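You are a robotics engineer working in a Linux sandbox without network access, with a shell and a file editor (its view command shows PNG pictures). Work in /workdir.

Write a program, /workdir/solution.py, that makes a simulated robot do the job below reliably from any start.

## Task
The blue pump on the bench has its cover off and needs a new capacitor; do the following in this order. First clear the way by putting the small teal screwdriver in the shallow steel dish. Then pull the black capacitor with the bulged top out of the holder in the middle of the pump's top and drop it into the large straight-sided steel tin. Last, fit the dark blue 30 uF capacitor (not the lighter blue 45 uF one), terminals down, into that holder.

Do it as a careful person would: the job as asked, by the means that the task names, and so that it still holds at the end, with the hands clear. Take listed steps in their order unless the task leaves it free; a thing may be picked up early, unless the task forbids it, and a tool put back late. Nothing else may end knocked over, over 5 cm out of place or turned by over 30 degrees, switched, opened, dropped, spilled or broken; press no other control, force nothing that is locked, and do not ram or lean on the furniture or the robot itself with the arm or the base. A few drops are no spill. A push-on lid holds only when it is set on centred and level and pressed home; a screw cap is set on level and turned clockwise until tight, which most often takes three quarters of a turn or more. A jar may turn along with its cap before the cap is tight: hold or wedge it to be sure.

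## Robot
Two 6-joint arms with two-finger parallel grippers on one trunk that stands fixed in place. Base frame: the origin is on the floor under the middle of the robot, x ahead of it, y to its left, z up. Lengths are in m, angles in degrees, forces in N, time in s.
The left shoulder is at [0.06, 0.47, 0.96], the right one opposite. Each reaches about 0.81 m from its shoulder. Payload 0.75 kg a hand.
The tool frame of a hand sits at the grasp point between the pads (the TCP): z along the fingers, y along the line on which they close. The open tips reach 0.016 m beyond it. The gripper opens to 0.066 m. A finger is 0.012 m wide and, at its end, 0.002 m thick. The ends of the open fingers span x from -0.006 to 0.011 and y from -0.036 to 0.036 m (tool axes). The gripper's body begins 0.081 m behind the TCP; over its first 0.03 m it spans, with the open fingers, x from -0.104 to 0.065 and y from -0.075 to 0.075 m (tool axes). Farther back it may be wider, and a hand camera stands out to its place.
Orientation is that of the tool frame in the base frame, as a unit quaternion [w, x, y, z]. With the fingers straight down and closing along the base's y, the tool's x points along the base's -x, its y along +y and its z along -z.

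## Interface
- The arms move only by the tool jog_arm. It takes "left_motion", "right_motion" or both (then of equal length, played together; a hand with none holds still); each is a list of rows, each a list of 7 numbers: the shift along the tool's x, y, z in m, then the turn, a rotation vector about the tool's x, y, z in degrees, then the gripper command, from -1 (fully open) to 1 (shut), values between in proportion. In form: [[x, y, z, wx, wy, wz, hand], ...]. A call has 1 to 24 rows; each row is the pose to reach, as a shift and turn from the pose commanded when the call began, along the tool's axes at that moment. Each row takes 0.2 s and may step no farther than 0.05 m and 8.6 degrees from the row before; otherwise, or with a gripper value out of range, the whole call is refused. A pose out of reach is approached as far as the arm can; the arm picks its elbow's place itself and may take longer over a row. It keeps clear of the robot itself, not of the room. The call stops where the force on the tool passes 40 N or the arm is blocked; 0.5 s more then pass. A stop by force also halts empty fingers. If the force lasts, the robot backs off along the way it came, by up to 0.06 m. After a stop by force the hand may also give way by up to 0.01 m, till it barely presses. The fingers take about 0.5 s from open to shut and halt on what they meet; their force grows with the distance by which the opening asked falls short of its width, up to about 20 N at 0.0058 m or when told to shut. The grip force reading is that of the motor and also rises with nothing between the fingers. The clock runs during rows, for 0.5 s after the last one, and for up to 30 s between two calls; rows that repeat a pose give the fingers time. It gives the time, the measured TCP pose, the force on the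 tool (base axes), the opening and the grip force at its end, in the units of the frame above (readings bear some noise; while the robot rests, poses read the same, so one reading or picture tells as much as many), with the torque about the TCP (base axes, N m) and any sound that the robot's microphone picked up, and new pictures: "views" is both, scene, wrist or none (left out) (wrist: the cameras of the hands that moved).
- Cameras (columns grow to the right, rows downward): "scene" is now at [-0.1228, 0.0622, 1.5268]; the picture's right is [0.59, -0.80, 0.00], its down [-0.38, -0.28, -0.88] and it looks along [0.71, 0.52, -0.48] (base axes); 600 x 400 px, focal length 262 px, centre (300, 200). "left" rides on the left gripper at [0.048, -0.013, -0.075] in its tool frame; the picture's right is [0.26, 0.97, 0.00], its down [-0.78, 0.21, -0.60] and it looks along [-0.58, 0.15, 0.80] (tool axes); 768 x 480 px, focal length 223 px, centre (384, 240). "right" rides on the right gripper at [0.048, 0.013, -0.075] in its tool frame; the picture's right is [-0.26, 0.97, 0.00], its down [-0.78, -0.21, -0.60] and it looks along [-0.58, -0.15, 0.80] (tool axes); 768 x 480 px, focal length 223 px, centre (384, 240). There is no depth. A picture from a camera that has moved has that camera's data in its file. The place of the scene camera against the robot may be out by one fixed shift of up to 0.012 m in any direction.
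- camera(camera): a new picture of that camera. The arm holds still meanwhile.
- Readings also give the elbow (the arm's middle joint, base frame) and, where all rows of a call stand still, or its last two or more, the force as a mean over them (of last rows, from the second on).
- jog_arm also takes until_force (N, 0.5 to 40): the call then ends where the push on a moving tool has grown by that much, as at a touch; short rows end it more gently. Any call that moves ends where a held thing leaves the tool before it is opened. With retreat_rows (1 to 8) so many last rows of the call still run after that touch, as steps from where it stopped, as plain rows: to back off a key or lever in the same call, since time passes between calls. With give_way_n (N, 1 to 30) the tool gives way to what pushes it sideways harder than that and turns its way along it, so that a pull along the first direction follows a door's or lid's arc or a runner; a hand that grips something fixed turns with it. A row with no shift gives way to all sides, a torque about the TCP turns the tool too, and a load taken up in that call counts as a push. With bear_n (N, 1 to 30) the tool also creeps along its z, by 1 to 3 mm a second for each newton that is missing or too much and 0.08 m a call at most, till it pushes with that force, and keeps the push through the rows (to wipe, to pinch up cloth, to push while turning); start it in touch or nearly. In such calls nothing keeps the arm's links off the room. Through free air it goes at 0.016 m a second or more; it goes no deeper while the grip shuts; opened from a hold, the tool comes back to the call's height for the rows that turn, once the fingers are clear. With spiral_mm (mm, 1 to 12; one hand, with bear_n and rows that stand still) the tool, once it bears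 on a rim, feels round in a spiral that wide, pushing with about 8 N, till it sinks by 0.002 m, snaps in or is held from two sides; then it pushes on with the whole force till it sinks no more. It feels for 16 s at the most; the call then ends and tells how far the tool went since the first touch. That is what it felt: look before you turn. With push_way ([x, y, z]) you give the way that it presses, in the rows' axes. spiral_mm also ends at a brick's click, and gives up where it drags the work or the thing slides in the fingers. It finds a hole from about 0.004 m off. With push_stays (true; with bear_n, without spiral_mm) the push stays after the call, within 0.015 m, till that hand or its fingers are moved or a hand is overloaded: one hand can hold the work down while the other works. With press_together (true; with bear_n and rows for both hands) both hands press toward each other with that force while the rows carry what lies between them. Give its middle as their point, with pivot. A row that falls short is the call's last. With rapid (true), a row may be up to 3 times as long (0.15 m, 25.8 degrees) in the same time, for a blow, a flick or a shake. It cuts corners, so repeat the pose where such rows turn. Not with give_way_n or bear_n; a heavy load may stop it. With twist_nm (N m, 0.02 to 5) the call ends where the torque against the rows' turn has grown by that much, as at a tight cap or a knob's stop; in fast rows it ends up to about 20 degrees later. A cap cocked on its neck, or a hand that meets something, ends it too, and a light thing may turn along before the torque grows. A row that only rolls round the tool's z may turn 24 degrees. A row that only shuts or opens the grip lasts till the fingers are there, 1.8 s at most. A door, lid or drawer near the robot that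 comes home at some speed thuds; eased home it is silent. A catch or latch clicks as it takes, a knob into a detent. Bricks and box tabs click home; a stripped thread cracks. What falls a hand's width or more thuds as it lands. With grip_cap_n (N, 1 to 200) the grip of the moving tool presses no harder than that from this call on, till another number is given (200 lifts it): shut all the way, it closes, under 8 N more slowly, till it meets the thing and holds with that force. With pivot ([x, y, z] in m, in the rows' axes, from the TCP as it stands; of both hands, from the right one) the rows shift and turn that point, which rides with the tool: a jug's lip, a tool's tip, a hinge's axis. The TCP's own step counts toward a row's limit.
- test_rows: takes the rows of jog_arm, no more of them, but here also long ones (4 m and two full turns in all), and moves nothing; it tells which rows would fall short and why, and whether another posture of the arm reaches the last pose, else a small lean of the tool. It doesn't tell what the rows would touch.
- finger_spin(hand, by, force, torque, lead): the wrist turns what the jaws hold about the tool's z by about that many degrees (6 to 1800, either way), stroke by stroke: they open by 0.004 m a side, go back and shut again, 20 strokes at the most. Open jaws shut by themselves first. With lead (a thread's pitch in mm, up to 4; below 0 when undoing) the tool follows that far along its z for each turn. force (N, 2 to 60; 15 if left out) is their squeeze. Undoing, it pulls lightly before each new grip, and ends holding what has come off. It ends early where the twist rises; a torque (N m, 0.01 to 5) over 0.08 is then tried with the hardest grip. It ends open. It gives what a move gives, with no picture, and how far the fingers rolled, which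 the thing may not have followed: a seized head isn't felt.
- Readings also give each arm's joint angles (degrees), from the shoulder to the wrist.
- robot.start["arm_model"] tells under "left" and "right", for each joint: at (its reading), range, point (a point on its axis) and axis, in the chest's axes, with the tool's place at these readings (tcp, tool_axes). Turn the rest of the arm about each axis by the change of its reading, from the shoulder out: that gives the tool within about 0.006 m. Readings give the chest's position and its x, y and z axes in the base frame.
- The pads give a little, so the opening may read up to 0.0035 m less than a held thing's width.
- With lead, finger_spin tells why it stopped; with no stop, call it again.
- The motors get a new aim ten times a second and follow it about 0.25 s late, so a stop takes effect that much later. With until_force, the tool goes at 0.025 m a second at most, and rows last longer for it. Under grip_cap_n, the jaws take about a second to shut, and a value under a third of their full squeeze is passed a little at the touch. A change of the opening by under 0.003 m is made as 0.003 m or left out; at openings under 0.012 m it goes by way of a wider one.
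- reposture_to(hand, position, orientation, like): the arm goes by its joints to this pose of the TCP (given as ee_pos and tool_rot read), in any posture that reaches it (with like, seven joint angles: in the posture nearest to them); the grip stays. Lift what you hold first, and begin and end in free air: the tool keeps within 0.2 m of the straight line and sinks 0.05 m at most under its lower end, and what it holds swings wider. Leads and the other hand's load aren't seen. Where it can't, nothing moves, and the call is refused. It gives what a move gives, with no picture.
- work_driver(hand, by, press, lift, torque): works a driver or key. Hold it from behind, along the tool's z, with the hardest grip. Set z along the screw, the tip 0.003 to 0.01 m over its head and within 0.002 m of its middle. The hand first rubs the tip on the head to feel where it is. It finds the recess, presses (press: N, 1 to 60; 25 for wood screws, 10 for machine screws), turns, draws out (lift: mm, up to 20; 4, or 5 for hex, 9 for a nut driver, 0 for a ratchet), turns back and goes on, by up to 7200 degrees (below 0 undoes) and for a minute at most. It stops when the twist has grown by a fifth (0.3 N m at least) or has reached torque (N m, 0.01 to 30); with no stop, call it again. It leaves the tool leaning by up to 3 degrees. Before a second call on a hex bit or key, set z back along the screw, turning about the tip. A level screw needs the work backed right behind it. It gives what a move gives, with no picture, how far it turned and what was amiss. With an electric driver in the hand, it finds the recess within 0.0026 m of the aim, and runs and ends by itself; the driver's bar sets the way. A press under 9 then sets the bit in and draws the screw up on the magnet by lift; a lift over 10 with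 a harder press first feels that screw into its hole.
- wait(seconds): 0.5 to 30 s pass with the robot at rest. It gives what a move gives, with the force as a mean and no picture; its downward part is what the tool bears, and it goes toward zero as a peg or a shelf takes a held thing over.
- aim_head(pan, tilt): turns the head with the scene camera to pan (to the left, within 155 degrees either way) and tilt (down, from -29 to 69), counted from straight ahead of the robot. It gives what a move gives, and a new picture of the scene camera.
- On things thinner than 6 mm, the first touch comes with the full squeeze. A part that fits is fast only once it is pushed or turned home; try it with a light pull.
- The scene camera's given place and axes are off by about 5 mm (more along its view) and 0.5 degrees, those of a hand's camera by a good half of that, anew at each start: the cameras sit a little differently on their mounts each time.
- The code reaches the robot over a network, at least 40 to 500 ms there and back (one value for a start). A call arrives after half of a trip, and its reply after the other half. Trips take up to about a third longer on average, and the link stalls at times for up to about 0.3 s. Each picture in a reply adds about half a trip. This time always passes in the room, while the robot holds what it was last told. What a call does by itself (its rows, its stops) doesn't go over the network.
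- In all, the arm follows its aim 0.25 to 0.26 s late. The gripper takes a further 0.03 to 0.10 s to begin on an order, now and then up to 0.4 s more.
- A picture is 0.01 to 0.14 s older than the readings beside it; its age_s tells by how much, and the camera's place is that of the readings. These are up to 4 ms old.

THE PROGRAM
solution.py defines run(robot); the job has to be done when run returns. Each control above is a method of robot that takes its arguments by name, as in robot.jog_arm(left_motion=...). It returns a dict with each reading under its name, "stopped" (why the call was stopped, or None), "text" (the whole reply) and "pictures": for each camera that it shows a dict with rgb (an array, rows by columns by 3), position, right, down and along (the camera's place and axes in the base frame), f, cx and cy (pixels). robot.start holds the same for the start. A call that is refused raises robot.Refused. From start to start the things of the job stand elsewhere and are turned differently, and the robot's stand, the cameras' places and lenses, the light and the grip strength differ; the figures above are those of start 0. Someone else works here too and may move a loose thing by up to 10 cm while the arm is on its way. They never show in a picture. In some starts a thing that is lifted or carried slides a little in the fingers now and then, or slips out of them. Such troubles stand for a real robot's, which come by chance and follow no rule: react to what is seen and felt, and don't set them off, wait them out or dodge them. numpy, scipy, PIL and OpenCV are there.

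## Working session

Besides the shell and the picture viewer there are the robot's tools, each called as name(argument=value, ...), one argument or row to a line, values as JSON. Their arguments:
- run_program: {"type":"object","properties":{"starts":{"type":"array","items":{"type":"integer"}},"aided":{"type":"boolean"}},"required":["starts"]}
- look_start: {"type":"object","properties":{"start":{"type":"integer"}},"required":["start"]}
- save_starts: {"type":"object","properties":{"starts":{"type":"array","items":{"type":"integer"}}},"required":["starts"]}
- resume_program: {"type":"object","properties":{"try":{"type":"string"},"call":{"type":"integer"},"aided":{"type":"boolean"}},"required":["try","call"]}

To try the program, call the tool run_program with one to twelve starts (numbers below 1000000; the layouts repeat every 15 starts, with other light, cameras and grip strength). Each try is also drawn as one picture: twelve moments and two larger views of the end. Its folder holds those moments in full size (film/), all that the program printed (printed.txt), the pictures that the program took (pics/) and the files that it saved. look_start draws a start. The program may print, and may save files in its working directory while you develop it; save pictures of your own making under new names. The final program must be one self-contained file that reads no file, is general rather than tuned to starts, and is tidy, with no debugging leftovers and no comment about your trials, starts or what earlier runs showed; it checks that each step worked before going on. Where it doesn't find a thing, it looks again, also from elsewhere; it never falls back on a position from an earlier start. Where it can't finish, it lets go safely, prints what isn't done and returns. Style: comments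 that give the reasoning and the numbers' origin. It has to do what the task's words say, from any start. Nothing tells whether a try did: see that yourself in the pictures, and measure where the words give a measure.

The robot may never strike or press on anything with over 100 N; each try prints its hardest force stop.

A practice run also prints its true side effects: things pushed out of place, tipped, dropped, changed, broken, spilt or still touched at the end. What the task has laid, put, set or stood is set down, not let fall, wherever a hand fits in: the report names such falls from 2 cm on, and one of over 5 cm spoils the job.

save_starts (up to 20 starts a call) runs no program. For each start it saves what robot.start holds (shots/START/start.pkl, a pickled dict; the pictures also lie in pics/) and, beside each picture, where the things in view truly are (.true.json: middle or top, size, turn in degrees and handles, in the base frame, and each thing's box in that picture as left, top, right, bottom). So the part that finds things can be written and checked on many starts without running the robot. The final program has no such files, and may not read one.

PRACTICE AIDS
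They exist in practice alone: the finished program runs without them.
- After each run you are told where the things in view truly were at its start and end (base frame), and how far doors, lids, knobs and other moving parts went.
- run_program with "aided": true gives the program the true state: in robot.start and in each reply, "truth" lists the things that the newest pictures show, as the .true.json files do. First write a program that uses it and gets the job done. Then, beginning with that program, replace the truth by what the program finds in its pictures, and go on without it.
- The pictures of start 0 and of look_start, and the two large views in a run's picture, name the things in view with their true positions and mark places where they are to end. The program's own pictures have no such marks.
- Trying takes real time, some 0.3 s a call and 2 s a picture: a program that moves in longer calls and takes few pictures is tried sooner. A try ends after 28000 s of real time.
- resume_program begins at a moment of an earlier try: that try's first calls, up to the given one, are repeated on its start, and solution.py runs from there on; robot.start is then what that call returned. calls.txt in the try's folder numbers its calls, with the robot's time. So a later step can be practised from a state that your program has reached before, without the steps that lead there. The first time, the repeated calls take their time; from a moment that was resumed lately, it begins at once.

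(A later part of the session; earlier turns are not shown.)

```bash
cd /workdir && ls && wc -l parts/* && cat parts/00_head.py parts/10_geom.py parts/20_arm.py
```

```text
dev
ov.py
parts
parts_v1
parts_v2
parts_v3
pics
runs
shots
solution.py
start0
   35 parts/00_head.py
   68 parts/10_geom.py
  230 parts/20_arm.py
  117 parts/30_plan.py
  147 parts/40_view.py
  274 parts/50_find.py
  118 parts/60_moves.py
  619 parts/70_job.py
 1608 total
"""Clear the top of the blue pump, and swap its bulged capacitor for the 30 uF one.

The head camera finds the pump, the dish, the tin and the new capacitor roughly. As the hands lie
millimetres and degrees from where they are read, every grasp and every delivery is then measured
again in the picture of the hand that does it. Lengths are in metres and angles in radians.
"""
from contextlib import suppress
from dataclasses import dataclass, field
from functools import cache

import cv2
import numpy as np
from scipy.ndimage import map_coordinates, uniform_filter1d
from scipy.sparse.csgraph import dijkstra
from scipy.spatial.transform import Rotation

DEG = np.pi / 180
UP = np.array([0.0, 0.0, 1.0])

# Sizes of the things, and heights above the floor as they stand on the bench. They were measured
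# by fitting circles to close pictures. No place or heading is assumed.
BENCH = 0.780
# The deck is the pump's brown top. A dark flange runs round it, a white ring round its holder.
DECK, DECK_R, FLANGE_R = 1.093, 0.0653, 0.0775
RING_R, HOLDER_DEPTH = 0.0231, 0.044
STUD_XY, STUD_R, STUD_RISE, LUG_R = 0.060, 0.004, 0.022, 0.016
PIPE_AT, PIPE_R, PIPE_TOP = 0.125, 0.026, 1.045
# Where the red lead lies on the deck, counted from the pump's back.
LEAD_AT = 115 * DEG
DISH_R, DISH_TOP, DISH_FLOOR_R, DISH_FLOOR = 0.075, 0.822, 0.0625, 0.792
TIN_R, TIN_TOP, TIN_FLOOR = 0.060, 0.870, 0.785
# Radii, and heights from the middle. A capacitor's sleeve begins 6.5 mm above the ends of its terminals.
HANDLE = ((0.0068, -0.0245), (0.0068, 0.0245))
SLEEVE = ((0.020, -0.0347), (0.020, 0.0412), (0.0175, 0.0437))
BULGED = ((0.020, -0.034), (0.020, 0.039), (0.018, 0.0435), (0.013, 0.047), (0.007, 0.049))


# ---------------------------------------------------------------- geometry

def unit(v):
    return v / np.linalg.norm(v, axis=-1, keepdims=True)


def turn(rotvec):
    return Rotation.from_rotvec(rotvec).as_matrix()


def turn_of(matrix):
    return Rotation.from_matrix(matrix).as_rotvec()


def about(angle, i, j):
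    """The rotation that turns axis i toward axis j; one for each of the angles."""
    R = np.zeros(np.shape(angle) + (3, 3)) + np.eye(3)
    R[..., i, i] = R[..., j, j] = np.cos(angle)
    R[..., j, i], R[..., i, j] = np.sin(angle), -np.sin(angle)
    return R


def about_y(angle):
    return about(angle, 2, 0)


def about_z(angle):
    return about(angle, 0, 1)


def aim(yaw, pitch):
    """Tool axes for fingers that point along yaw and dip by pitch, with the camera on top."""
    return about_z(yaw) @ about_y(np.pi / 2 + pitch) @ about_z(np.pi)


def tilt_to(axis, start=UP):
    """The shortest rotation that takes `start` to `axis`."""
    normal = np.cross(start, axis)
    return turn(normal / max(np.linalg.norm(normal), 1e-9) * np.arctan2(np.linalg.norm(normal), start @ axis))


def level(angle):
    return np.stack([np.cos(angle), np.sin(angle), np.zeros_like(angle)], -1)


def bearing(v):
    return np.arctan2(v[..., 1], v[..., 0])


def at_height(p, z):
    return np.array([p[0], p[1], z])


def beads(a, b, radius, count):
    """Spheres (x, y, z, r) strung from a to b."""
    return np.insert(np.linspace(a, b, count, axis=-2), 3, radius, -1)


def placed(spheres, p, R):
    """Spheres given in the frame (p, R), in the base frame."""
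    return np.insert(p[..., None, :] + spheres[:, :3] @ R.swapaxes(-1, -2), 3, spheres[:, 3], -1)


def apart(a, b):
    """Distance as seen from above."""
    return np.linalg.norm((a - b)[..., :2], axis=-1)


# ---------------------------------------------------------------- the arms

FULL_OPENING = 0.066


class Trouble(Exception):
    """A step did not go as planned; the job looks again and decides anew."""


class Arm:
    """Kinematics, shape and motion of one arm. A posture q is six joint angles in radians."""

    # Half the width of each joint's friction band: a command that turns round has to cross it
    # before the joint follows. Measured by stepping each joint to and fro, and set a little
    # low, as falling short is mended by the next small step while overshooting is not.
    PLAY = np.array([0.13, 0.92, 0.43, 0.12, 0.20, 0.08]) * DEG
    # How far each joint may truly stand from its reading, as fitted to pictures from many postures.
    OFFSETS = np.array([0.5, 0.5, 1.0, 3.0, 1.5, 2.5]) * DEG
    JOINTS = [0, 1, 3, 4, 5, 6]
    # All joints but the last roll at rest: straight ahead, with the hand well above the pump's top.
    REST = np.array([0, -20, 90, 0, 70]) * DEG

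    def __init__(self, robot, side):
        self.robot, self.side = robot, side
        model = robot.start["arm_model"][side]
        points = np.array(model["point"])
        self.shoulder = points[1] + robot.start["chest position"]
        self.upper = np.linalg.norm(points[3] - points[1])
        self.fore = np.linalg.norm(points[5] - points[3])
        self.wrist = np.linalg.norm(model["tcp"] - points[5])
        # The elbow sits 0.06 m ahead of the 0.3 m upper arm's line.
        self.crank = np.arctan2(0.06, 0.3)
        roll = np.sign(model["axis"][0][2])
        self.signs = np.array([roll, 1, 1, roll, 1, roll])
        # Elbow and wrist always keep some bend: straight, they would not follow a planned path.
        self.limits = (np.array(model["range"])[self.JOINTS] + [3, -3]) * DEG
        self.limits[[2, 4], 0] = self.crank + 12 * DEG, 10 * DEG
        # The state of the calibration, and how unsure it is: the joints' offsets, the pump's place.
        self.offsets, self.landmark = np.zeros(6), np.zeros(2)
        self.doubt = np.diag(np.r_[self.OFFSETS, 1, 1] ** 2)
        self.play = np.zeros(6)
        self.opening = FULL_OPENING
        self.read(robot.start)

    def read(self, reply):
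        w, x, y, z = reply[self.side + "_tool_rot"]
        self.width = reply[self.side + "_gripper_width"]
        self.q = np.array(reply[self.side + "_joint angles"])[self.JOINTS] * self.signs * DEG
        self.read_p = np.array(reply[self.side + "_ee_pos"])
        self.read_R = Rotation.from_quat([x, y, z, w]).as_matrix()
        # The pose reading is finer than the joint readings, except near a straight wrist.
        finer = self.postures(self.read_p, self.read_R) + self.offsets
        if np.abs(finer - self.q).max() < 2 * DEG:
            self.q = finer
        self.p, self.R = self.pose(self.q)

    def calibrate(self, at, axis, height, noise):
        """A step of a Kalman filter for the joints' offsets. An upright thing at a known height
        was seen `at` a place and with an `axis` in tool axes. `noise` is how far its place may be
        from the pump's, and how unsure its height and its tilt are."""
        def miss(state):
            p, R = self.frames(self.q + state[:6])[2:]
            return np.r_[p + R @ at - [*state[6:], height], (R @ axis)[:2]]

        state = np.r_[self.offsets, self.landmark]
        slopes = np.array([miss(state + step) - miss(state) for step in 1e-5 * np.eye(8)]).T / 1e-5
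        # Play and sag change the offsets a little all the time. Seen 3 cm off, the pump has moved.
        moved = noise[0] < 0.03 < np.linalg.norm(miss(state)[:2])
        self.doubt += np.diag(np.r_[0.07 * self.OFFSETS, moved, moved] ** 2)
        spread = slopes @ self.doubt @ slopes.T + np.diag(np.repeat(noise, (2, 1, 2)) ** 2)
        gain = self.doubt @ slopes.T @ np.linalg.inv(spread)
        self.offsets, self.landmark = np.split(state - gain @ miss(state), [6])
        self.doubt -= gain @ slopes @ self.doubt
        self.p, self.R = self.pose(self.q)

    # -- kinematics

    def frames(self, q):
        """Elbow, wrist, TCP and tool axes, as they would be read."""
        q = np.moveaxis(q, -1, 0)
        base = about_z(q[0])
        elbow = self.shoulder + (base @ about_y(q[1] + self.crank))[..., 2] * self.upper
        fore = base @ about_y(q[1] + q[2])
        wrist = elbow + fore[..., 2] * self.fore
        R = fore @ about_z(q[3]) @ about_y(q[4]) @ about_z(q[5])
        return elbow, wrist, wrist + R[..., 2] * self.wrist, R

    def pose(self, q):
        """TCP and tool axes, as they truly are."""
        return self.frames(q + self.offsets)[2:]

    def postures(self, p, R):
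        """The elbow-up posture for each of the poses; NaN where one is out of reach."""
        w = p - R[..., 2] * self.wrist - self.shoulder
        d = np.clip(np.linalg.norm(w, axis=-1), 0.05, self.upper + self.fore - 1e-6)
        lean = np.arctan2(np.hypot(w[..., 0], w[..., 1]), w[..., 2])
        unequal = self.upper ** 2 - self.fore ** 2
        upper = lean - np.arccos((d * d + unequal) / (2 * self.upper * d)) - self.crank
        fore = lean + np.arccos((d * d - unequal) / (2 * self.fore * d))
        M = about_y(-fore) @ about_z(-bearing(w)) @ R
        q = np.stack([bearing(w), upper, fore - upper, bearing(M[..., 2]),
                      np.arccos(np.clip(M[..., 2, 2], -1, 1)), np.arctan2(M[..., 2, 1], -M[..., 2, 0])], -1)
        q -= self.offsets
        return np.where(((q > self.limits[:, 0]) & (q < self.limits[:, 1])).all(-1, keepdims=True), q, np.nan)

    def solve(self, p, R):
        q = self.postures(p, R)
        return None if np.isnan(q[0]) else q

    def at_rest(self):
        return np.abs(self.q - self.rest())[:3].max() < 6 * DEG

    def rest(self):
        return np.r_[self.REST, self.q[5]]

    def strain(self, q):
        """0 in an easy posture, rising to 1 for each joint that nears a limit."""
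        room = np.minimum(q - self.limits[:, 0], self.limits[:, 1] - q)
        return (np.maximum(1 - room / (np.array([10, 10, 35, 20, 25, 15]) * DEG), 0) ** 2).sum(-1)

    # -- shape

    def fingers(self, opening, count=6):
        """Spheres that cover the fingers, in tool axes (outlines taken from side views of them)."""
        parts = []
        for side in (1, -1):
            for t in np.linspace(0, 1, count):
                r = 0.003 + 0.009 * t
                y, z = side * (opening / 2 + r + 0.005 * t), 0.013 - 0.068 * t
                parts.append(beads([0.007 + 0.006 * t, y, z], [-0.019 * t, y, z], r, 2))
        return np.vstack(parts)

    def hand(self, opening):
        """The fingers, the camera on top, their rail, the body, and the bracket underneath."""
        cube = 0.014 * self.signs[0]
        return np.vstack([self.fingers(opening, 9),
                          beads([0.053, cube, -0.082], [0.02, cube, -0.086], 0.012, 3),
                          beads([-0.004, -opening / 2 - 0.01, -0.074], [-0.004, opening / 2 + 0.01, -0.074], 0.02, 2),
                          beads([-0.015, -0.058, -0.097], [-0.015, 0.058, -0.097], 0.018, 7),
                          beads([0.007, -0.058, -0.097], [0.007, 0.058, -0.097], 0.018, 7),
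                          beads([-0.01, 0, -0.12], [-0.01, 0, -0.19], 0.036, 3),
                          beads([-0.055, 0, -0.128], [-0.082, 0, -0.12], 0.032, 2)])

    def body(self, q, shape):
        """Spheres given in tool axes, followed by those of the forearm, in the base frame."""
        elbow, wrist, p, R = self.frames(q + self.offsets)
        return np.concatenate([placed(shape, p, R), beads(elbow, wrist, 0.035, 8)], -2)

    # -- motion

    def follow(self, path, speed=0.04):
        """Play a path of postures, with at most `speed` metres and 6 degrees a row."""
        knots, goals = [self.q] + list(path), []
        for a, b in zip(knots, knots[1:]):
            probe = [self.pose(q) for q in np.linspace(a, b, 5)]
            span = max(max(np.linalg.norm(p1 - p0) / speed, np.linalg.norm(turn_of(R1 @ R0.T)) / (6 * DEG))
                       for (p0, R0), (p1, R1) in zip(probe, probe[1:]))
            goals += list(np.linspace(a, b, int(max(4 * span, np.abs(b - a).max() / (9 * DEG))) + 2)[1:])
        for first in range(0, len(goals), 18):
            self.send(goals[first:first + 18])

    def send(self, goals, **options):
        """One call. Each joint's command leads by its friction band in the way that it turns."""
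        start = previous = self.q
        p0, R0 = self.frames(start + self.play)[2:]
        grip = float(np.clip(1 - 2 * self.opening / FULL_OPENING, -1, 1))
        play, rows, last = self.play.copy(), [], np.zeros(6)
        for q in goals:
            turning = np.abs(q - previous) > 0.03 * DEG
            play[turning] = (np.sign(q - previous) * self.PLAY)[turning]
            previous = np.where(turning, q, previous)
            p, R = self.frames(q + play)[2:]
            row = np.r_[R0.T @ (p - p0), turn_of(R0.T @ R) / DEG]
            # The interface takes 0.05 m and 8.6 degrees a row.
            parts = int(max(np.linalg.norm((row - last)[:3]) / 0.049, np.linalg.norm((row - last)[3:]) / 8.3)) + 1
            rows += [[*map(float, step), grip] for step in np.linspace(last, row, parts + 1)[1:]]
            last = row
        try:
            reply = self.robot.jog_arm(**{self.side + "_motion": rows[:24]}, **options)
        except self.robot.Refused as refusal:
            raise Trouble(f"a move was refused: {refusal}") from refusal
        self.read(reply)
        followed = (np.abs(self.q - start) > 0.25 * DEG) & (play * (self.q - start) > 0)
        self.play = np.where(followed, play, np.clip(play + goals[-1] - self.q, -self.PLAY, self.PLAY))
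        if reply["stopped"]:
            self.play[:] = 0
            raise Trouble(f"the {self.side} arm was {reply['stopped']}")

    def slide(self, p, R=None, speed=0.012):
        """Take the TCP straight to a pose near by."""
        p0, R0 = self.p, self.R
        swing = np.zeros(3) if R is None else turn_of(R @ R0.T)
        count = int(max(np.linalg.norm(p - p0) / 0.012, np.linalg.norm(swing) / (4 * DEG))) + 1
        path = [self.solve(p0 + s * (p - p0), turn(s * swing) @ R0) for s in np.arange(1, count + 1) / count]
        if any(q is None for q in path) or np.abs(np.diff([self.q, *path], axis=0)).max() > 40 * DEG:
            raise Trouble("a pose is out of reach")
        self.follow(path, speed)

    def settle(self, p, R, within=0.0015, tries=5):
        """Slide to a pose, and again until the reading is there."""
        for _ in range(tries):
            if np.linalg.norm(self.p - p) < within and np.linalg.norm(turn_of(R @ self.R.T)) < 1.2 * DEG:
                return
            self.slide(p, R)

    def nudge(self, point, axis, goal):
        """Take a point that rides with the tool a few millimetres to `goal`, keeping `axis` about
        upright. A joint with a wide friction band lands badly when it turns round, so the others
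        stand in for it: half a millimetre off counts like two degrees of lean."""
        def miss(q):
            p, R = self.pose(q)
            return np.r_[(p + R @ point - goal) / 0.0005, (R @ axis)[:2] / (2 * DEG)]

        slopes = np.array([miss(self.q + step) - miss(self.q) for step in 1e-4 * np.eye(6)]).T / 1e-4
        weights = np.full(6, 1 / (10 * DEG))
        for _ in range(3):
            step = np.linalg.solve(slopes.T @ slopes + np.diag(weights ** 2), -slopes.T @ miss(self.q))
            weights = np.where(step * self.play < 0.5 * self.PLAY * np.abs(step), (self.PLAY / (0.45 * DEG)) ** 3 / DEG, weights)
        step = np.where(np.abs(step) > 0.15 * self.PLAY, step, 0)
        self.send([self.q + step / 2, self.q + step])

    def press(self, seconds, force):
        """Creep straight down until the hand bears on something with that force."""
        self.send([self.q] * int(seconds / 0.2), bear_n=force, push_way=[float(v) for v in -UP @ self.read_R])

    def grip(self, opening):
        self.opening = opening
        self.send([self.q] * 4)
```

```bash
cd /workdir && cat parts/30_plan.py parts/40_view.py
```

```text
# ---------------------------------------------------------------- keeping clear

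def post(at, radius, top, foot=0.0, hollow=False):
    """An upright cylinder; a hollow one is only its wall."""
    return [at[0], at[1], radius, top, foot, float(hollow)]


def pump_posts(deck, yaw):
    """The motor, its foot, four lugs with their studs, and the outlet with its flange."""
    posts = [post(deck, FLANGE_R, deck[2]), post(deck, 0.093, 0.90)]
    for k in range(4):
        stud = deck + level(yaw + (k + 0.5) * np.pi / 2) * STUD_XY * 2 ** 0.5
        posts += [post(stud, LUG_R, deck[2] - 0.002, deck[2] - 0.03), post(stud, STUD_R, deck[2] + STUD_RISE, deck[2])]
    pipe = deck + level(yaw + np.pi / 2) * PIPE_AT
    return posts + [post(pipe, PIPE_R, PIPE_TOP), post(pipe, 0.048, 0.94)]


def over_table(at):
    """The robot's own table, with 4 cm to spare."""
    return (at[..., 0] < 0.21) & (np.abs(at[..., 1]) < 0.67)


@dataclass
class Room:
    """What there is to keep clear of. Along the bench, `side` points left and `back` away from the
    robot. Only the stretch from `right` to `left`, and no farther back than `depth`, is taken to be
    free; elsewhere the arm stays above the tallest thing there, the 1.07 m switch box.
    The vessels reach forward to `front`, and the bench ends within 0.04 m of that."""
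    posts: np.ndarray
    back: np.ndarray
    side: np.ndarray
    right: float
    left: float
    front: float
    depth: float

    def within(self, at):
        """How far points lie inside the free stretch, along the bench."""
        return np.minimum(at @ self.side - self.right, self.left - at @ self.side)

    def from_posts(self, at):
        px, py, radius, top, foot, hollow = self.posts.T
        x, y, z = np.moveaxis(at[..., None], -2, 0)
        side = np.sqrt((x - px) ** 2 + (y - py) ** 2) - radius
        side, over = np.where(hollow > 0, np.abs(side), side), np.maximum(z - top, foot - z)
        outside = np.sqrt(np.maximum(side, 0) ** 2 + np.maximum(over, 0) ** 2)
        return (outside + np.minimum(np.maximum(side, over), 0)).min(-1)

    def clearances(self, spheres):
        """The distance of each sphere from the posts, the bench, what is not known on it, and the
        robot's own table."""
        at, z = spheres[..., :3], spheres[..., 2]
        beside = np.maximum(self.within(at), self.front - 0.04 - at @ self.back)
        unknown = np.maximum(np.minimum(beside, self.depth - at @ self.back), z - 1.08)
        return np.min([self.from_posts(at), unknown, z - np.where(over_table(at), 0.85, BENCH)], 0) - spheres[..., 3]


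# Roughly how far a radian of each joint takes the hand; the roll counts as it swings the load.
SWEEP = np.array([0.5, 0.5, 0.35, 0.1, 0.2, 0.08])


def route(arm, goal, room, shape, loaded):
    """A path of postures to `goal` that keeps 3.5 cm clear, or near its ends as much as they do.
    A load stays over the bench, so that it is not lost should it fall. The path is first sought
    by way of stations above and behind both ends, then among scattered ones."""
    def gap(q):
        return room.clearances(arm.body(q, shape)).min(-1)

    ends = np.array([arm.q, goal])
    end_gaps, end_depths = gap(ends), arm.pose(ends)[0] @ room.back
    stations = []
    for q in ends:
        p, R = arm.pose(q)
        stations.append(np.r_[q[0], arm.REST[1:3], q[3], max(q[4], 45 * DEG), q[5]])
        for up in np.array([0, 0.03, 0.06, 0.12, 0.22, 0.32])[:, None] * UP:
            stations += [arm.solve(p + up + way, R) for way in (0, -0.06 * R[:, 2], -0.13 * level(q[0]),
                                                                0.06 * room.back, -0.06 * room.side)]
    stations = np.array([q for q in stations if q is not None])
    random = np.random.default_rng(0)
    for growth, slack in ((0.15, 0.01), (0.15, 0.01), (0.1, 0.02), (0.1, 0.04), (0.05, 0.08), (0.0, 1)):
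        def free(q):
            # The margin grows with the distance from a tight end, as does the arm's straying.
            away = np.linalg.norm((q[:, None] - ends) * SWEEP, axis=-1)
            wanted = np.minimum((end_gaps + growth * away).min(1), 0.038) - 0.004
            front = np.minimum((end_depths + growth * away).min(1), room.front + 0.12) - slack if loaded else -np.inf
            return (gap(q) > wanted) & (arm.pose(q)[0] @ room.back > front)

        way = shortest_way(np.vstack([ends, stations[free(stations)]]), free)
        if way is not None:
            return way
        scatter = random.normal(size=(40, 6)) * np.array([10, 15, 15, 10, 15, 15]) * DEG
        stations = np.vstack([stations, np.clip(random.choice(stations, 40) + scatter, *arm.limits.T)])
    raise Trouble("there is no free way for the arm")


def shortest_way(nodes, free):
    """From the first posture to the second. A link is only tested once a shortest way uses it."""
    lengths = np.linalg.norm((nodes[:, None] - nodes) * SWEEP, axis=-1) + 0.02
    tested = set()
    for _ in range(800):
        distance, before = dijkstra(lengths, indices=1, return_predecessors=True)
        if np.isinf(distance[0]):
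            break
        way = [0]
        while way[-1] != 1:
            way.append(before[way[-1]])
        for a, b in zip(way, way[1:]):
            between = np.linspace(nodes[a], nodes[b], int(lengths[a, b] / 0.012) + 3)[1:-1]
            if (a, b) not in tested and not free(between).all():
                lengths[a, b] = lengths[b, a] = np.inf
                break
            tested.add((a, b))
        else:
            return nodes[way[1:]]
    return None


# ---------------------------------------------------------------- pictures

class View:
    """One picture with its camera, and the spheres that are known to block its sight."""

    def __init__(self, picture, blockers=(), arm=None):
        self.eye = np.array(picture["position"], float)
        self.axes = np.array([picture["right"], picture["down"], picture["along"]], float)
        self.f, self.middle = picture["f"], np.array([picture["cx"], picture["cy"]])
        self.rgb = cv2.GaussianBlur(np.asarray(picture["rgb"], np.float32), (0, 0), 0.7)
        self.arm = arm
        if arm:
            self.mount = (self.eye - arm.read_p) @ arm.read_R, self.axes @ arm.read_R
            self.ride(arm.p, arm.R)
            # The grey fingers fill most of the lowest rows, and so give the colour cast away.
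            low = self.rgb[-70:].reshape(-1, 3)
            grey = low[low.sum(1) <= np.percentile(low.sum(1), 70)].mean(0) + 1
            self.rgb *= grey.mean() / grey
        r, g, b = self.rgb.transpose(2, 0, 1)
        # Ratios to the brightness take out shading; the 30 keeps noise in dark parts small.
        total = r + g + b + 30
        self.light = np.log(total)
        self.red = (r - b) / total
        self.blue, self.dark = -self.red, -self.light
        self.teal = (g - r) / total
        # Blur would shift the edge of a ratio toward the darker side, and this one has to be exact.
        self.navy = (b - g) / total.mean()
        self.pixels = np.stack(np.meshgrid(np.arange(r.shape[1]), np.arange(r.shape[0])), -1) + 0.5
        self.clear = np.pad(np.ones((r.shape[0] - 6, r.shape[1] - 6), np.uint8), 3)
        self.hide(blockers)

    def hide(self, spheres):
        """Leave out all that the given spheres cover."""
        rays = self.rays(self.pixels[1::2, 1::2])
        free = np.ones(rays.shape[:2], bool)
        for *centre, radius in spheres:
            offset = centre - self.eye
            free &= rays @ offset < np.sqrt(max(offset @ offset - radius ** 2, 0))
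        self.clear = self.clear & cv2.resize(free.astype(np.uint8), self.clear.shape[::-1])

    def mask(self, pixels):
        """The convex hull of pixels."""
        hull = cv2.convexHull(np.clip(pixels - 0.5, -2000, 2000).astype(np.float32))
        return cv2.fillConvexPoly(np.zeros_like(self.clear), np.rint(hull * 16).astype(np.int32), 1, shift=4)

    def ride(self, p, R):
        """Put a camera whose place is given in a hand's tool frame where that hand is."""
        eye, axes = self.mount
        self.eye, self.axes = p + R @ eye, axes @ R.T

    def project(self, points):
        seen = (points - self.eye) @ self.axes.T
        return seen[..., :2] / np.maximum(seen[..., 2:], 1e-4) * self.f + self.middle

    def rays(self, pixels):
        flat = (pixels - self.middle) / self.f
        return unit(np.concatenate([flat, np.ones_like(flat[..., :1])], -1) @ self.axes)

    def on_level(self, pixels, z):
        rays = self.rays(pixels)
        return self.eye + rays * (z - self.eye[2]) / np.minimum(rays[..., 2:], -0.05)

    def sample(self, image, points):
        """The image's values where points of the room appear."""
        at = self.project(points) - 0.5
        return map_coordinates(image, [at[..., 1], at[..., 0]], order=1, mode="nearest")

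    def shows(self, points):
        return self.sample(self.clear, points) > 0


@dataclass
class Pose:
    """Place of a round thing: a point on its axis, and the axis."""
    at: np.ndarray
    axis: np.ndarray
    fit: float = 0.0

    @property
    def lies(self):
        return bool(self.axis[2] < 0.7)


@dataclass
class Edge:
    """Points on an outline, the outline's direction there, and what marks it in a picture:
    a step down by `contrast` on the way out, or a bright line."""
    points: np.ndarray
    tangents: np.ndarray
    inside: np.ndarray
    image: np.ndarray
    contrast: float
    line: bool = False


def across(axis, hint=(0.3, 0.5, 0.8)):
    a = unit(hint - axis * (axis @ hint))
    return a, np.cross(axis, a)


def circle(at, axis, radius, count=72):
    """Points and tangents."""
    a, b = across(axis)
    angle = np.arange(count)[:, None] * 2 * np.pi / count
    out = np.cos(angle) * a + np.sin(angle) * b
    return at + radius * out, np.cross(axis, out)


def snap(view, pose, edges_of, reaches, sway):
    """Move a pose until its edges lie on the picture's. Each round looks `reach` pixels to both
    sides of every edge point and solves for a shift and a tilt by robust least squares; `sway`
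    is the tilt (radians) that counts like one pixel of misfit. fit is the share of points met."""
    at, axis, fit = pose.at, pose.axis, 0.0
    for reach in reaches:
        rows, gaps, weights, count = [], [], [], 0
        for edge in edges_of(at, axis):
            seen = view.shows(edge.points)
            points, sight = edge.points[seen], edge.points[seen] - view.eye
            out = unit(np.cross(edge.tangents[seen], sight))
            out *= np.sign(((points - edge.inside) * out).sum(1, keepdims=True))
            pixel = np.linalg.norm(sight, axis=1, keepdims=True) / view.f
            steps = np.arange(-reach - 3, reach + 3.01, 0.5)
            profile = view.sample(edge.image, points[:, None] + (out * pixel)[:, None] * steps[:, None])
            if edge.line:
                signal = profile[:, 5:-5] - (profile[:, :-10] + profile[:, 10:]) / 2
            else:
                signal = profile[:, 3:-7] - profile[:, 7:-3]
            best = signal[:, 1:-1].argmax(1) + 1
            low, top, high = (signal[np.arange(len(best)), best + k] for k in (-1, 0, 1))
            gaps.append(steps[best + 5] + np.clip((high - low) / (4 * (2 * top - low - high) + 1e-9), -0.25, 0.25))
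            weights.append(np.clip(top / edge.contrast, 0, 1) ** 2 * (top >= np.maximum(low, high)))
            rows.append(np.c_[out, np.cross(points - at, out)] / pixel)
            count += len(points)
        if count < 12:
            return Pose(pose.at, pose.axis, 0.0)
        rows, gaps, weights = np.vstack(rows), np.concatenate(gaps), np.concatenate(weights)
        stiff = np.diag([1 / 0.02 ** 2] * 3 + [1 / sway ** 2] * 3)
        back = np.r_[pose.at - at, np.cross(axis, pose.axis)]
        step = np.zeros(6)
        for spread in np.geomspace(reach, max(reach / 6, 0.6), 6):
            w = weights / (1 + ((gaps - rows @ step) / spread) ** 2) ** 2
            step = np.linalg.solve(rows.T @ (rows * w[:, None]) + stiff, rows.T @ (w * gaps) + stiff @ back)
        fit = (weights * (np.abs(gaps - rows @ step) < 1.5)).sum() / count
        at, axis = at + step[:3], turn(step[3:]) @ axis
    return Pose(at, axis, fit)
```

```bash
cd /workdir && cat parts/50_find.py parts/60_moves.py
```

```text
# ---------------------------------------------------------------- finding round things

@dataclass(frozen=True)
class Ring:
    """A circle on a thing, `rise` above its top face, and what marks it in a picture."""
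    radius: float
    rise: float
    image: str
    contrast: float
    line: bool = False


# Contrasts are about half of what these edges show in a dim, hazy picture.
DECK_RINGS = (Ring(DECK_R, 0.0, "red", 0.04), Ring(FLANGE_R, 0.0, "blue", 0.04),
              Ring(RING_R, 0.001, "light", 0.2, line=True))
DISH_RINGS = (Ring(DISH_R - 0.002, 0.0, "light", 0.06, line=True), Ring(DISH_R - 0.0015, 0.0, "blue", 0.015),
              Ring(DISH_FLOOR_R, -0.036, "light", 0.1))
TIN_RINGS = (Ring(TIN_R - 0.001, 0.0, "light", 0.1, line=True),)
# From afar the tin's thin rim is faint, and the dark wall inside it has to help.
FAR_TIN_RINGS = (Ring(TIN_R - 0.001, 0.0, "light", 0.05, line=True), Ring(TIN_R - 0.005, 0.0, "dark", 0.2))


def level_grid(around, half, cell):
    t = np.arange(-half, half + cell / 2, cell)
    return around + np.stack([*np.meshgrid(t, t, indexing="ij"), np.zeros((len(t), len(t)))], -1)


def ring_votes(view, ring, grid, cell, margin):
    """For each inner cell of a level grid: the share of the ring round it that is marked in
    the picture, and the share that is in sight."""
    flat = view.sample(getattr(view, ring.image), grid + ring.rise * UP) / ring.contrast
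    seen = view.shows(grid + ring.rise * UP)
    count = len(grid) - 2 * margin
    votes, sight = np.zeros((2, count, count))

    def shifted(image, way, extra):
        i, j = np.rint(way[:2] * (ring.radius / cell + extra)).astype(int) + margin
        return image[i:i + count, j:j + count]

    ways = level(np.arange(48) * 2 * np.pi / 48)
    for way in ways:
        inner, on, outer = (shifted(flat, way, extra) for extra in (-2, 0, 2))
        signal = on - np.maximum(inner, outer) if ring.line else inner - outer
        votes += np.clip(signal, -0.5, 1) * shifted(seen, way, 0)
        sight += shifted(seen, way, 0)
    return votes / len(ways), sight / len(ways)


def find_rings(view, rings, around, half, lifts=(0.0,), allowed=None):
    """The best place for an upright round thing within `half` of `around`, at any of the given
    changes of height. Its fit is the vote, less for a thing that is partly hidden."""
    cell = max(np.linalg.norm(around - view.eye) / view.f, 0.0015)
    margin = int(max(ring.radius for ring in rings) / cell) + 4
    grid = level_grid(around, half + margin * cell, cell)
    inner = grid[margin:-margin, margin:-margin]
    free = True if allowed is None else allowed(inner)
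    best = Pose(around, UP, 0.0)
    for lift in lifts:
        votes, sight = np.mean([ring_votes(view, ring, grid + lift * UP, cell, margin) for ring in rings], 0)
        score = votes / np.sqrt(np.maximum(sight, 0.3)) * free
        peak = np.unravel_index(score.argmax(), score.shape)
        if score[peak] > best.fit:
            best = Pose(inner[peak] + lift * UP, UP, score[peak])
    return best


def snap_rings(view, rings, guesses, sway):
    """The best fit of a round thing from any of the guesses."""
    def edges(at, axis):
        return [Edge(*circle(at + ring.rise * axis, axis, ring.radius), at + ring.rise * axis,
                     getattr(view, ring.image), ring.contrast, ring.line) for ring in rings]
    return max((snap(view, pose, edges, (8, 6, 4, 3, 2), sway) for pose in guesses), key=lambda pose: pose.fit)


def find_pump(view, allowed):
    """The pump from afar: where a column of its size is steel blue, and the air round it is not."""
    r, g, b = view.rgb.transpose(2, 0, 1)
    steel = (view.blue > np.median(view.blue) + 0.08) & (b - g < 0.62 * (b - r)) & (b - r < 0.55 * b)
    steel = cv2.blur(steel.astype(np.float32), (3, 3))
    grid = level_grid(np.zeros(3), 1.3, 0.01)
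    side = unit(np.cross(grid - view.eye, UP))

    def share(offsets, heights):
        return np.mean([view.sample(steel, grid + x * side + z * UP) for x in offsets for z in heights], 0)

    body = np.linspace(BENCH, DECK - 0.05, 10)
    score = (share(np.linspace(-0.06, 0.06, 5), body) - 0.6 * share((-0.11, 0.11), body)
             - 0.4 * share((-0.04, 0, 0.04), (BENCH - 0.13, BENCH - 0.1, DECK, DECK + 0.03)))
    peak = np.unravel_index((score * allowed(grid)).argmax(), score.shape)
    return Pose(at_height(grid[peak], DECK), UP, score[peak])


def pump_yaw(view, deck):
    """The way that the pump is turned, by the red lead on its deck; None if that is hidden."""
    r, g, b = view.rgb.transpose(2, 0, 1)
    points = deck + 0.004 * UP + level(np.arange(360) * DEG) * np.linspace(0.031, 0.043, 5)[:, None, None]
    redness, seen = view.sample((r - g) / (r + g + b + 30), points), view.shows(points)
    if seen.mean() < 0.5:
        return None
    lead = uniform_filter1d(((redness - np.median(redness[seen])) * seen).mean(0), 5, mode="wrap")
    return lead.argmax() * DEG - LEAD_AT if lead.max() > 0.035 else None


def bare(view, spot):
    """Whether the bench round a spot has the warm tone of the wood near by, as far as it shows."""
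    points = level_grid(spot, 0.15, 0.005).reshape(-1, 3)
    points = points[view.shows(points)]
    tone = view.sample(view.red, points)
    odd = np.abs(tone - np.percentile(tone, 65))[apart(points, spot) < 0.045] > 0.06
    return odd.sum() <= 0.2 * len(odd)


# ---------------------------------------------------------------- finding the loose things

def navy(view):
    """(blue - green) / (blue - red) is 0.70 to 0.85 on the 30 uF sleeve and 0.5 to 0.65 on the 45 uF one."""
    r, g, b = view.rgb.transpose(2, 0, 1)
    return (b - g > 0.68 * (b - r)) & (b - g > 0.22 * b + 6)


def teal(view):
    """The same ratio is 0.2 to 0.35 on the screwdriver's handle, and 0.5 on the pump's paint."""
    r, g, b = view.rgb.transpose(2, 0, 1)
    return (b - g < 0.42 * (b - r)) & (view.teal > 0.055) & (b > 0.9 * g)


def black(view):
    """Darker than the bench, and without a tone: shadows on wood, and the tin's inside, are warm."""
    return (view.light < np.percentile(view.light[view.clear > 0], 65) - 0.35) & (np.abs(view.red + 0.015) < 0.035)


@dataclass(eq=False)
class Vessel:
    """`at` is the middle of its rim; `doubts` are places where a close look did not find it."""
    name: str
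    rings: tuple
    far_rings: tuple
    radius: float
    top: float
    floor: float
    at: np.ndarray = None
    doubts: list = field(default_factory=list)


@dataclass(eq=False)
class Thing:
    """A loose thing. Its body is a cylinder; its pose is that cylinder's middle, with the axis toward
    a capacitor's top or the screwdriver's blade. `profile` lists radii and heights of its coloured part."""
    name: str
    radius: float
    half: float
    profile: tuple
    colour: callable
    image: str
    contrast: float
    pitch: float
    vessel: Vessel = None
    blade: float = 0.0
    pose: Pose = None
    doubts: list = field(default_factory=list)

    def opening(self, tight=False):
        """Some 10 mm to spare on each side, or 4 mm where it is tight."""
        return 2 * self.radius + (0.008 if tight else 0.018 if self.blade else 0.021)

    def spheres(self, at, axis):
        end = (self.half - self.radius) * axis
        body = beads(at - end, at + end, self.radius, 5)
        if not self.blade:
            return body
        return np.vstack([body, beads(at + end, at + (self.half + self.blade) * axis, 0.0025, 8)[2:]])

    def height(self, axis):
        """How far its middle is above its lowest point."""
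        rise = axis[..., 2]
        return np.maximum(self.half * np.abs(rise) + self.radius * np.sqrt(np.maximum(1 - rise ** 2, 0)),
                          -(self.half + self.blade) * rise)

    def resting(self, spot, axis):
        """Its pose when it rests on the level of `spot`, with its middle right above that."""
        return Pose(spot + self.height(axis) * UP, axis)


def outline(view, thing, at, axis):
    """Points and tangents, evenly spread on the silhouette of a thing's coloured part."""
    points = np.vstack([circle(at + height * axis, axis, radius, 60)[0] for radius, height in thing.profile])
    pixels = np.clip(view.project(points), -2000, 2000).astype(np.float32)
    corners = cv2.convexHull(pixels, returnPoints=False).ravel()
    after = np.roll(corners, -1)
    lengths = np.linalg.norm(pixels[after] - pixels[corners], axis=1)
    index, share = np.divmod(np.interp(np.arange(0.5, 90) / 90 * lengths.sum(), np.r_[0, lengths.cumsum()],
                                       np.arange(len(corners) + 1)), 1)
    start, end = points[corners[index.astype(int)]], points[after[index.astype(int)]]
    return start + share[:, None] * (end - start), end - start


def hide_thing(view, thing, pose, floor=0.0):
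    """Leave out what a thing covers, with 1 mm to spare, down to `floor`."""
    profile = [*thing.profile, (0.002, thing.half + thing.blade)]
    points = np.vstack([circle(pose.at + height * pose.axis, pose.axis, radius + 0.001)[0] for radius, height in profile])
    view.clear = view.clear & (1 - view.mask(view.project(np.maximum(points, [-np.inf, -np.inf, floor]))))


def overlap(view, thing, pose, mask):
    """Intersection over union of a mask and a thing's silhouette, where they are in sight."""
    shape = view.mask(view.project(outline(view, thing, pose.at, pose.axis)[0]))
    return (shape & mask & view.clear).sum() / max(((shape | mask) & view.clear).sum(), 0.6 * shape.sum(), 1)


def patches(view, thing, around):
    """Masks of the patches of a thing's colour that are large enough to be it, with print and
    glare filled in."""
    scale = view.f / np.linalg.norm(around - view.eye)
    gap = int(0.12 * thing.radius * scale) * 2 + 1
    mask = cv2.morphologyEx(thing.colour(view) & view.clear, cv2.MORPH_CLOSE, np.ones((gap, gap), np.uint8))
    count, labels, stats, _ = cv2.connectedComponentsWithStats(mask)
    least = max(0.2 * (thing.radius * scale) ** 2 * np.pi, 5)
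    return [view.mask(view.pixels[labels == k]) for k in range(1, count) if stats[k, 4] >= least]


def find_thing(view, thing, around, half):
    """Poses, best first, in which the thing would look like a patch within `half` of `around`
    if it stood or lay on that level. Which end of a lying thing is which is left open."""
    lying = list(level(np.arange(36) * np.pi / 36))
    found = []
    for mask in patches(view, thing, around):
        middle = view.pixels[mask > 0].mean(0)
        if apart(view.on_level(middle, around[2] + thing.radius), around) > half:
            continue
        for axes in [lying] + [[UP]] * (not thing.blade):
            poses = [thing.resting(around, axis) for axis in axes]
            for pose in poses:
                pose.at = view.on_level(middle, pose.at[2])
                # The near end looms larger, so the silhouette's middle is not the thing's.
                shape = view.mask(view.project(outline(view, thing, pose.at, pose.axis)[0]))
                pose.at = view.on_level(2 * middle - view.pixels[shape > 0].mean(0), pose.at[2])
                pose.fit = overlap(view, thing, pose, mask)
            found.append(max(poses, key=lambda pose: pose.fit))
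    return sorted(found, key=lambda pose: -pose.fit)


def snap_thing(view, thing, guesses, sway, floor=0.0):
    """The best fit of a capacitor's outline from any of the guesses. Below `floor` it is hidden."""
    def edges(at, axis):
        points, tangents = outline(view, thing, at, axis)
        shown = points[:, 2] > floor
        return [Edge(points[shown], tangents[shown], at, getattr(view, thing.image), thing.contrast)]
    return max((snap(view, pose, edges, (10, 6, 3, 2), sway) for pose in guesses), key=lambda pose: pose.fit)


def fit_capacitor(view, thing, guesses):
    """Good fits near the guesses; as a neighbour may have spoilt those, each is also tried 1 cm
    to all sides. The 45 uF one has much the same outline, but hardly a sixth of it looks navy."""
    poses = [snap_thing(view, thing, [Pose(guess.at + shift, guess.axis)], 2 * DEG)
             for guess in guesses for shift in level_grid(np.zeros(3), 0.01, 0.01).reshape(-1, 3)]
    colour = thing.colour(view) & view.clear

    def sound(pose):
        points = outline(view, thing, pose.at, pose.axis)[0]
        shape = view.mask(view.project(points)) & view.clear
        return view.shows(points).mean() > 0.6 and (colour & shape).sum() > 0.22 * shape.sum()
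    return [pose for pose in poses if pose.fit > 0.6 and sound(pose)]


def blade_way(view, pose):
    """The axis of a lying screwdriver, turned to the blade: on that side the handle has its waist,
    and so about 40 % less of its colour."""
    along, beside = np.linspace(0.008, 0.02, 9)[:, None, None], np.linspace(-0.008, 0.008, 17)[:, None]

    def colour(way):
        return np.maximum(view.sample(view.teal, pose.at + along * way + beside * np.cross(UP, way)), 0).sum()
    return min(pose.axis, -pose.axis, key=colour)


# ---------------------------------------------------------------- choosing how to hold

YAWS = np.arange(-180, 180, 6) * DEG
TILTS = (-20, -10, 0, 10, 20)
# An empty hand stops to look at these distances from where it is going. A load would hide that
# place from there, so a full hand first looks from a little ABOVE where it is to sink.
FAR, NEAR, ABOVE = 0.10, 0.045, 0.025


@dataclass(eq=False)
class Grip:
    """How a thing sits in a hand: its middle and its axis in tool axes. For a `tight` grip the
    fingers come in with only 4 mm to spare on each side."""
    arm: Arm
    at: np.ndarray
    axis: np.ndarray
    tight: bool = False

    def __post_init__(self):
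        # The hand's pitch, and the small roll, at which the thing is upright.
        self.pitch = np.arctan2(-self.axis[2], self.axis[0])
        self.roll = tilt_to(unit(self.axis * [1, 0, 1]), self.axis)


def grips_for(thing, arm):
    """The ways to take a thing. A capacitor is held 71 mm from its foot, which keeps the fingers
    over the pump's studs, and far enough out for the camera to see that foot; one that has fallen
    over may be held at its other end too. The thin handle is held by the very tips, as they meet
    what it lies on."""
    pitches = np.arange(-180, 180, 4) * DEG
    holds = [0.0] if thing.blade else [0.071 - thing.half] + [-0.02] * thing.pose.lies
    return [Grip(arm, [0.002, 0, 0.012 if thing.blade else 0.009 if tight else 0.003] - hold * axis, axis, tight)
            for axis in np.c_[np.cos(pitches), 0 * pitches, -np.sin(pitches)] for hold in holds for tight in (False, True)]


@dataclass(eq=False)
class Site:
    """A place where a thing is taken or put. Each row of `ways` is a yaw of the hand, a lean of
    the thing from upright, a bank of the hand to its side, a height to let go from and a cost;
    `lift` is how far the thing has to rise straight up to come free. Beyond the `steepest` pitch
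    the camera would not see the work. The goal of a step is `final`, and takes the screwdriver
    by its whole length."""
    spot: np.ndarray
    ways: np.ndarray
    lift: float = 0.03
    steepest: float = 122 * DEG
    final: bool = False

    def tcp(self, thing, grip, R):
        axis = R @ grip.axis
        at = self.spot + thing.height(axis)[..., None] * UP
        return at - R @ grip.at - self.final * thing.blade / 2 * axis * [1, 1, 0]


def upright(leans=(0,), drops=(0.0,)):
    return np.array([(yaw, lean * DEG, 0, drop, abs(np.sin(lean * DEG)) + 20 * drop)
                     for yaw in YAWS for lean in leans for drop in drops])


def lying(headings, twists=(0,), tilts=(0,), banks=(0,)):
    """The fingers may close `twists` off square and `banks` off level, and the thing be `tilts` off level."""
    return np.array([(heading + (twist + 90 - 90 * way) * DEG, (90 * way + tilt) * DEG, bank * DEG, 0,
                      (twist / 30) ** 2 + (tilt / 20) ** 2 + (bank / 30) ** 2)
                     for heading in headings for way in (1, -1) for twist in twists for tilt in tilts for bank in banks])


def stand_off(R, distance):
    """From a hand's goal to where it waits: back along the fingers, and somewhat higher."""
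    return distance * (0.35 * UP - R[..., 2])


class Move:
    """The cheapest way for a hand with a grip to be at a site: far from the joints' limits, at a
    good pitch, and if `near` is given, close to that posture. The hand does not lean far beyond
    the site, where the bench is not known to be free. Testing for room takes long, so `cost` is
    only a lower bound until `fit` has been called."""

    def __init__(self, thing, grip, site, near=None):
        arm = grip.arm
        self.grip, self.site, self.cost, self.R, self.drop = grip, site, np.inf, None, 0.0
        yaw, lean = site.ways.T[:2]
        pitch = (grip.pitch + lean) % (2 * np.pi)
        fingers = level(yaw) * np.cos(pitch)[:, None]
        beyond = np.maximum(-fingers @ level(bearing(site.spot - arm.shoulder)), 0)
        possible = (pitch > 14 * DEG) & (pitch < site.steepest) & (beyond < 0.55)
        possible &= apart(site.spot - arm.wrist * fingers, arm.shoulder) < 0.64
        if not possible.any():
            return
        (yaw, _, bank, drop, cost), pitch = site.ways[possible].T, pitch[possible]
        R = about_z(yaw) @ about(bank, 1, 2) @ aim(0.0, pitch) @ grip.roll
        p = site.tcp(thing, grip, R)
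        low, high = p + drop[:, None] * UP, p + site.lift * UP
        q = arm.postures(np.array([low, high, low + stand_off(R, NEAR), high + ABOVE * UP, low + stand_off(R, FAR)]), R)
        cost = cost + 6 * beyond[possible] + np.minimum(3 * (pitch - thing.pitch) ** 2, 1.2) + 0.6 * grip.tight
        cost += arm.strain(q).max(0) + 0.1 * q[0, :, 3] ** 2
        if near is not None:
            cost += 0.4 * np.linalg.norm((q[0] - near) * SWEEP, axis=1)
        cost[~(np.abs(q - q[0]).max((0, 2)) < 80 * DEG)] = np.inf
        self.cost = cost.min()
        self.options = [(cost[k], q[:, k], R[k], drop[k]) for k in np.argsort(cost)[:60] if np.isfinite(cost[k])]

    def fit(self, room, shape):
        """Add the cost of coming close to anything. The hand is known best near its tips, where it
        is measured against the work."""
        if np.isinf(self.cost) or self.R is not None:
            return
        arm, self.cost = self.grip.arm, np.inf
        wanted = np.r_[np.minimum(0.012 + 0.2 * np.linalg.norm(shape[:, :3], axis=1), 0.04), np.full(8, 0.04)]
        wanted = wanted + np.array([[0, 0, 0.005, 0.01, 0.01]]).T
        lowest = room.clearances(arm.body(np.array([option[1][0] for option in self.options]), shape)).min(1)
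        for (cost, q, R, drop), gap in zip(self.options, lowest):
            if cost < self.cost and gap > 0.002:
                gaps = room.clearances(arm.body(q, shape))
                cost += 3 * np.maximum(1 - gaps / wanted, 0).max() ** 2
                if gaps.min() > 0.002 and cost < self.cost:
                    self.cost, self.R, self.drop = cost, R, drop
```

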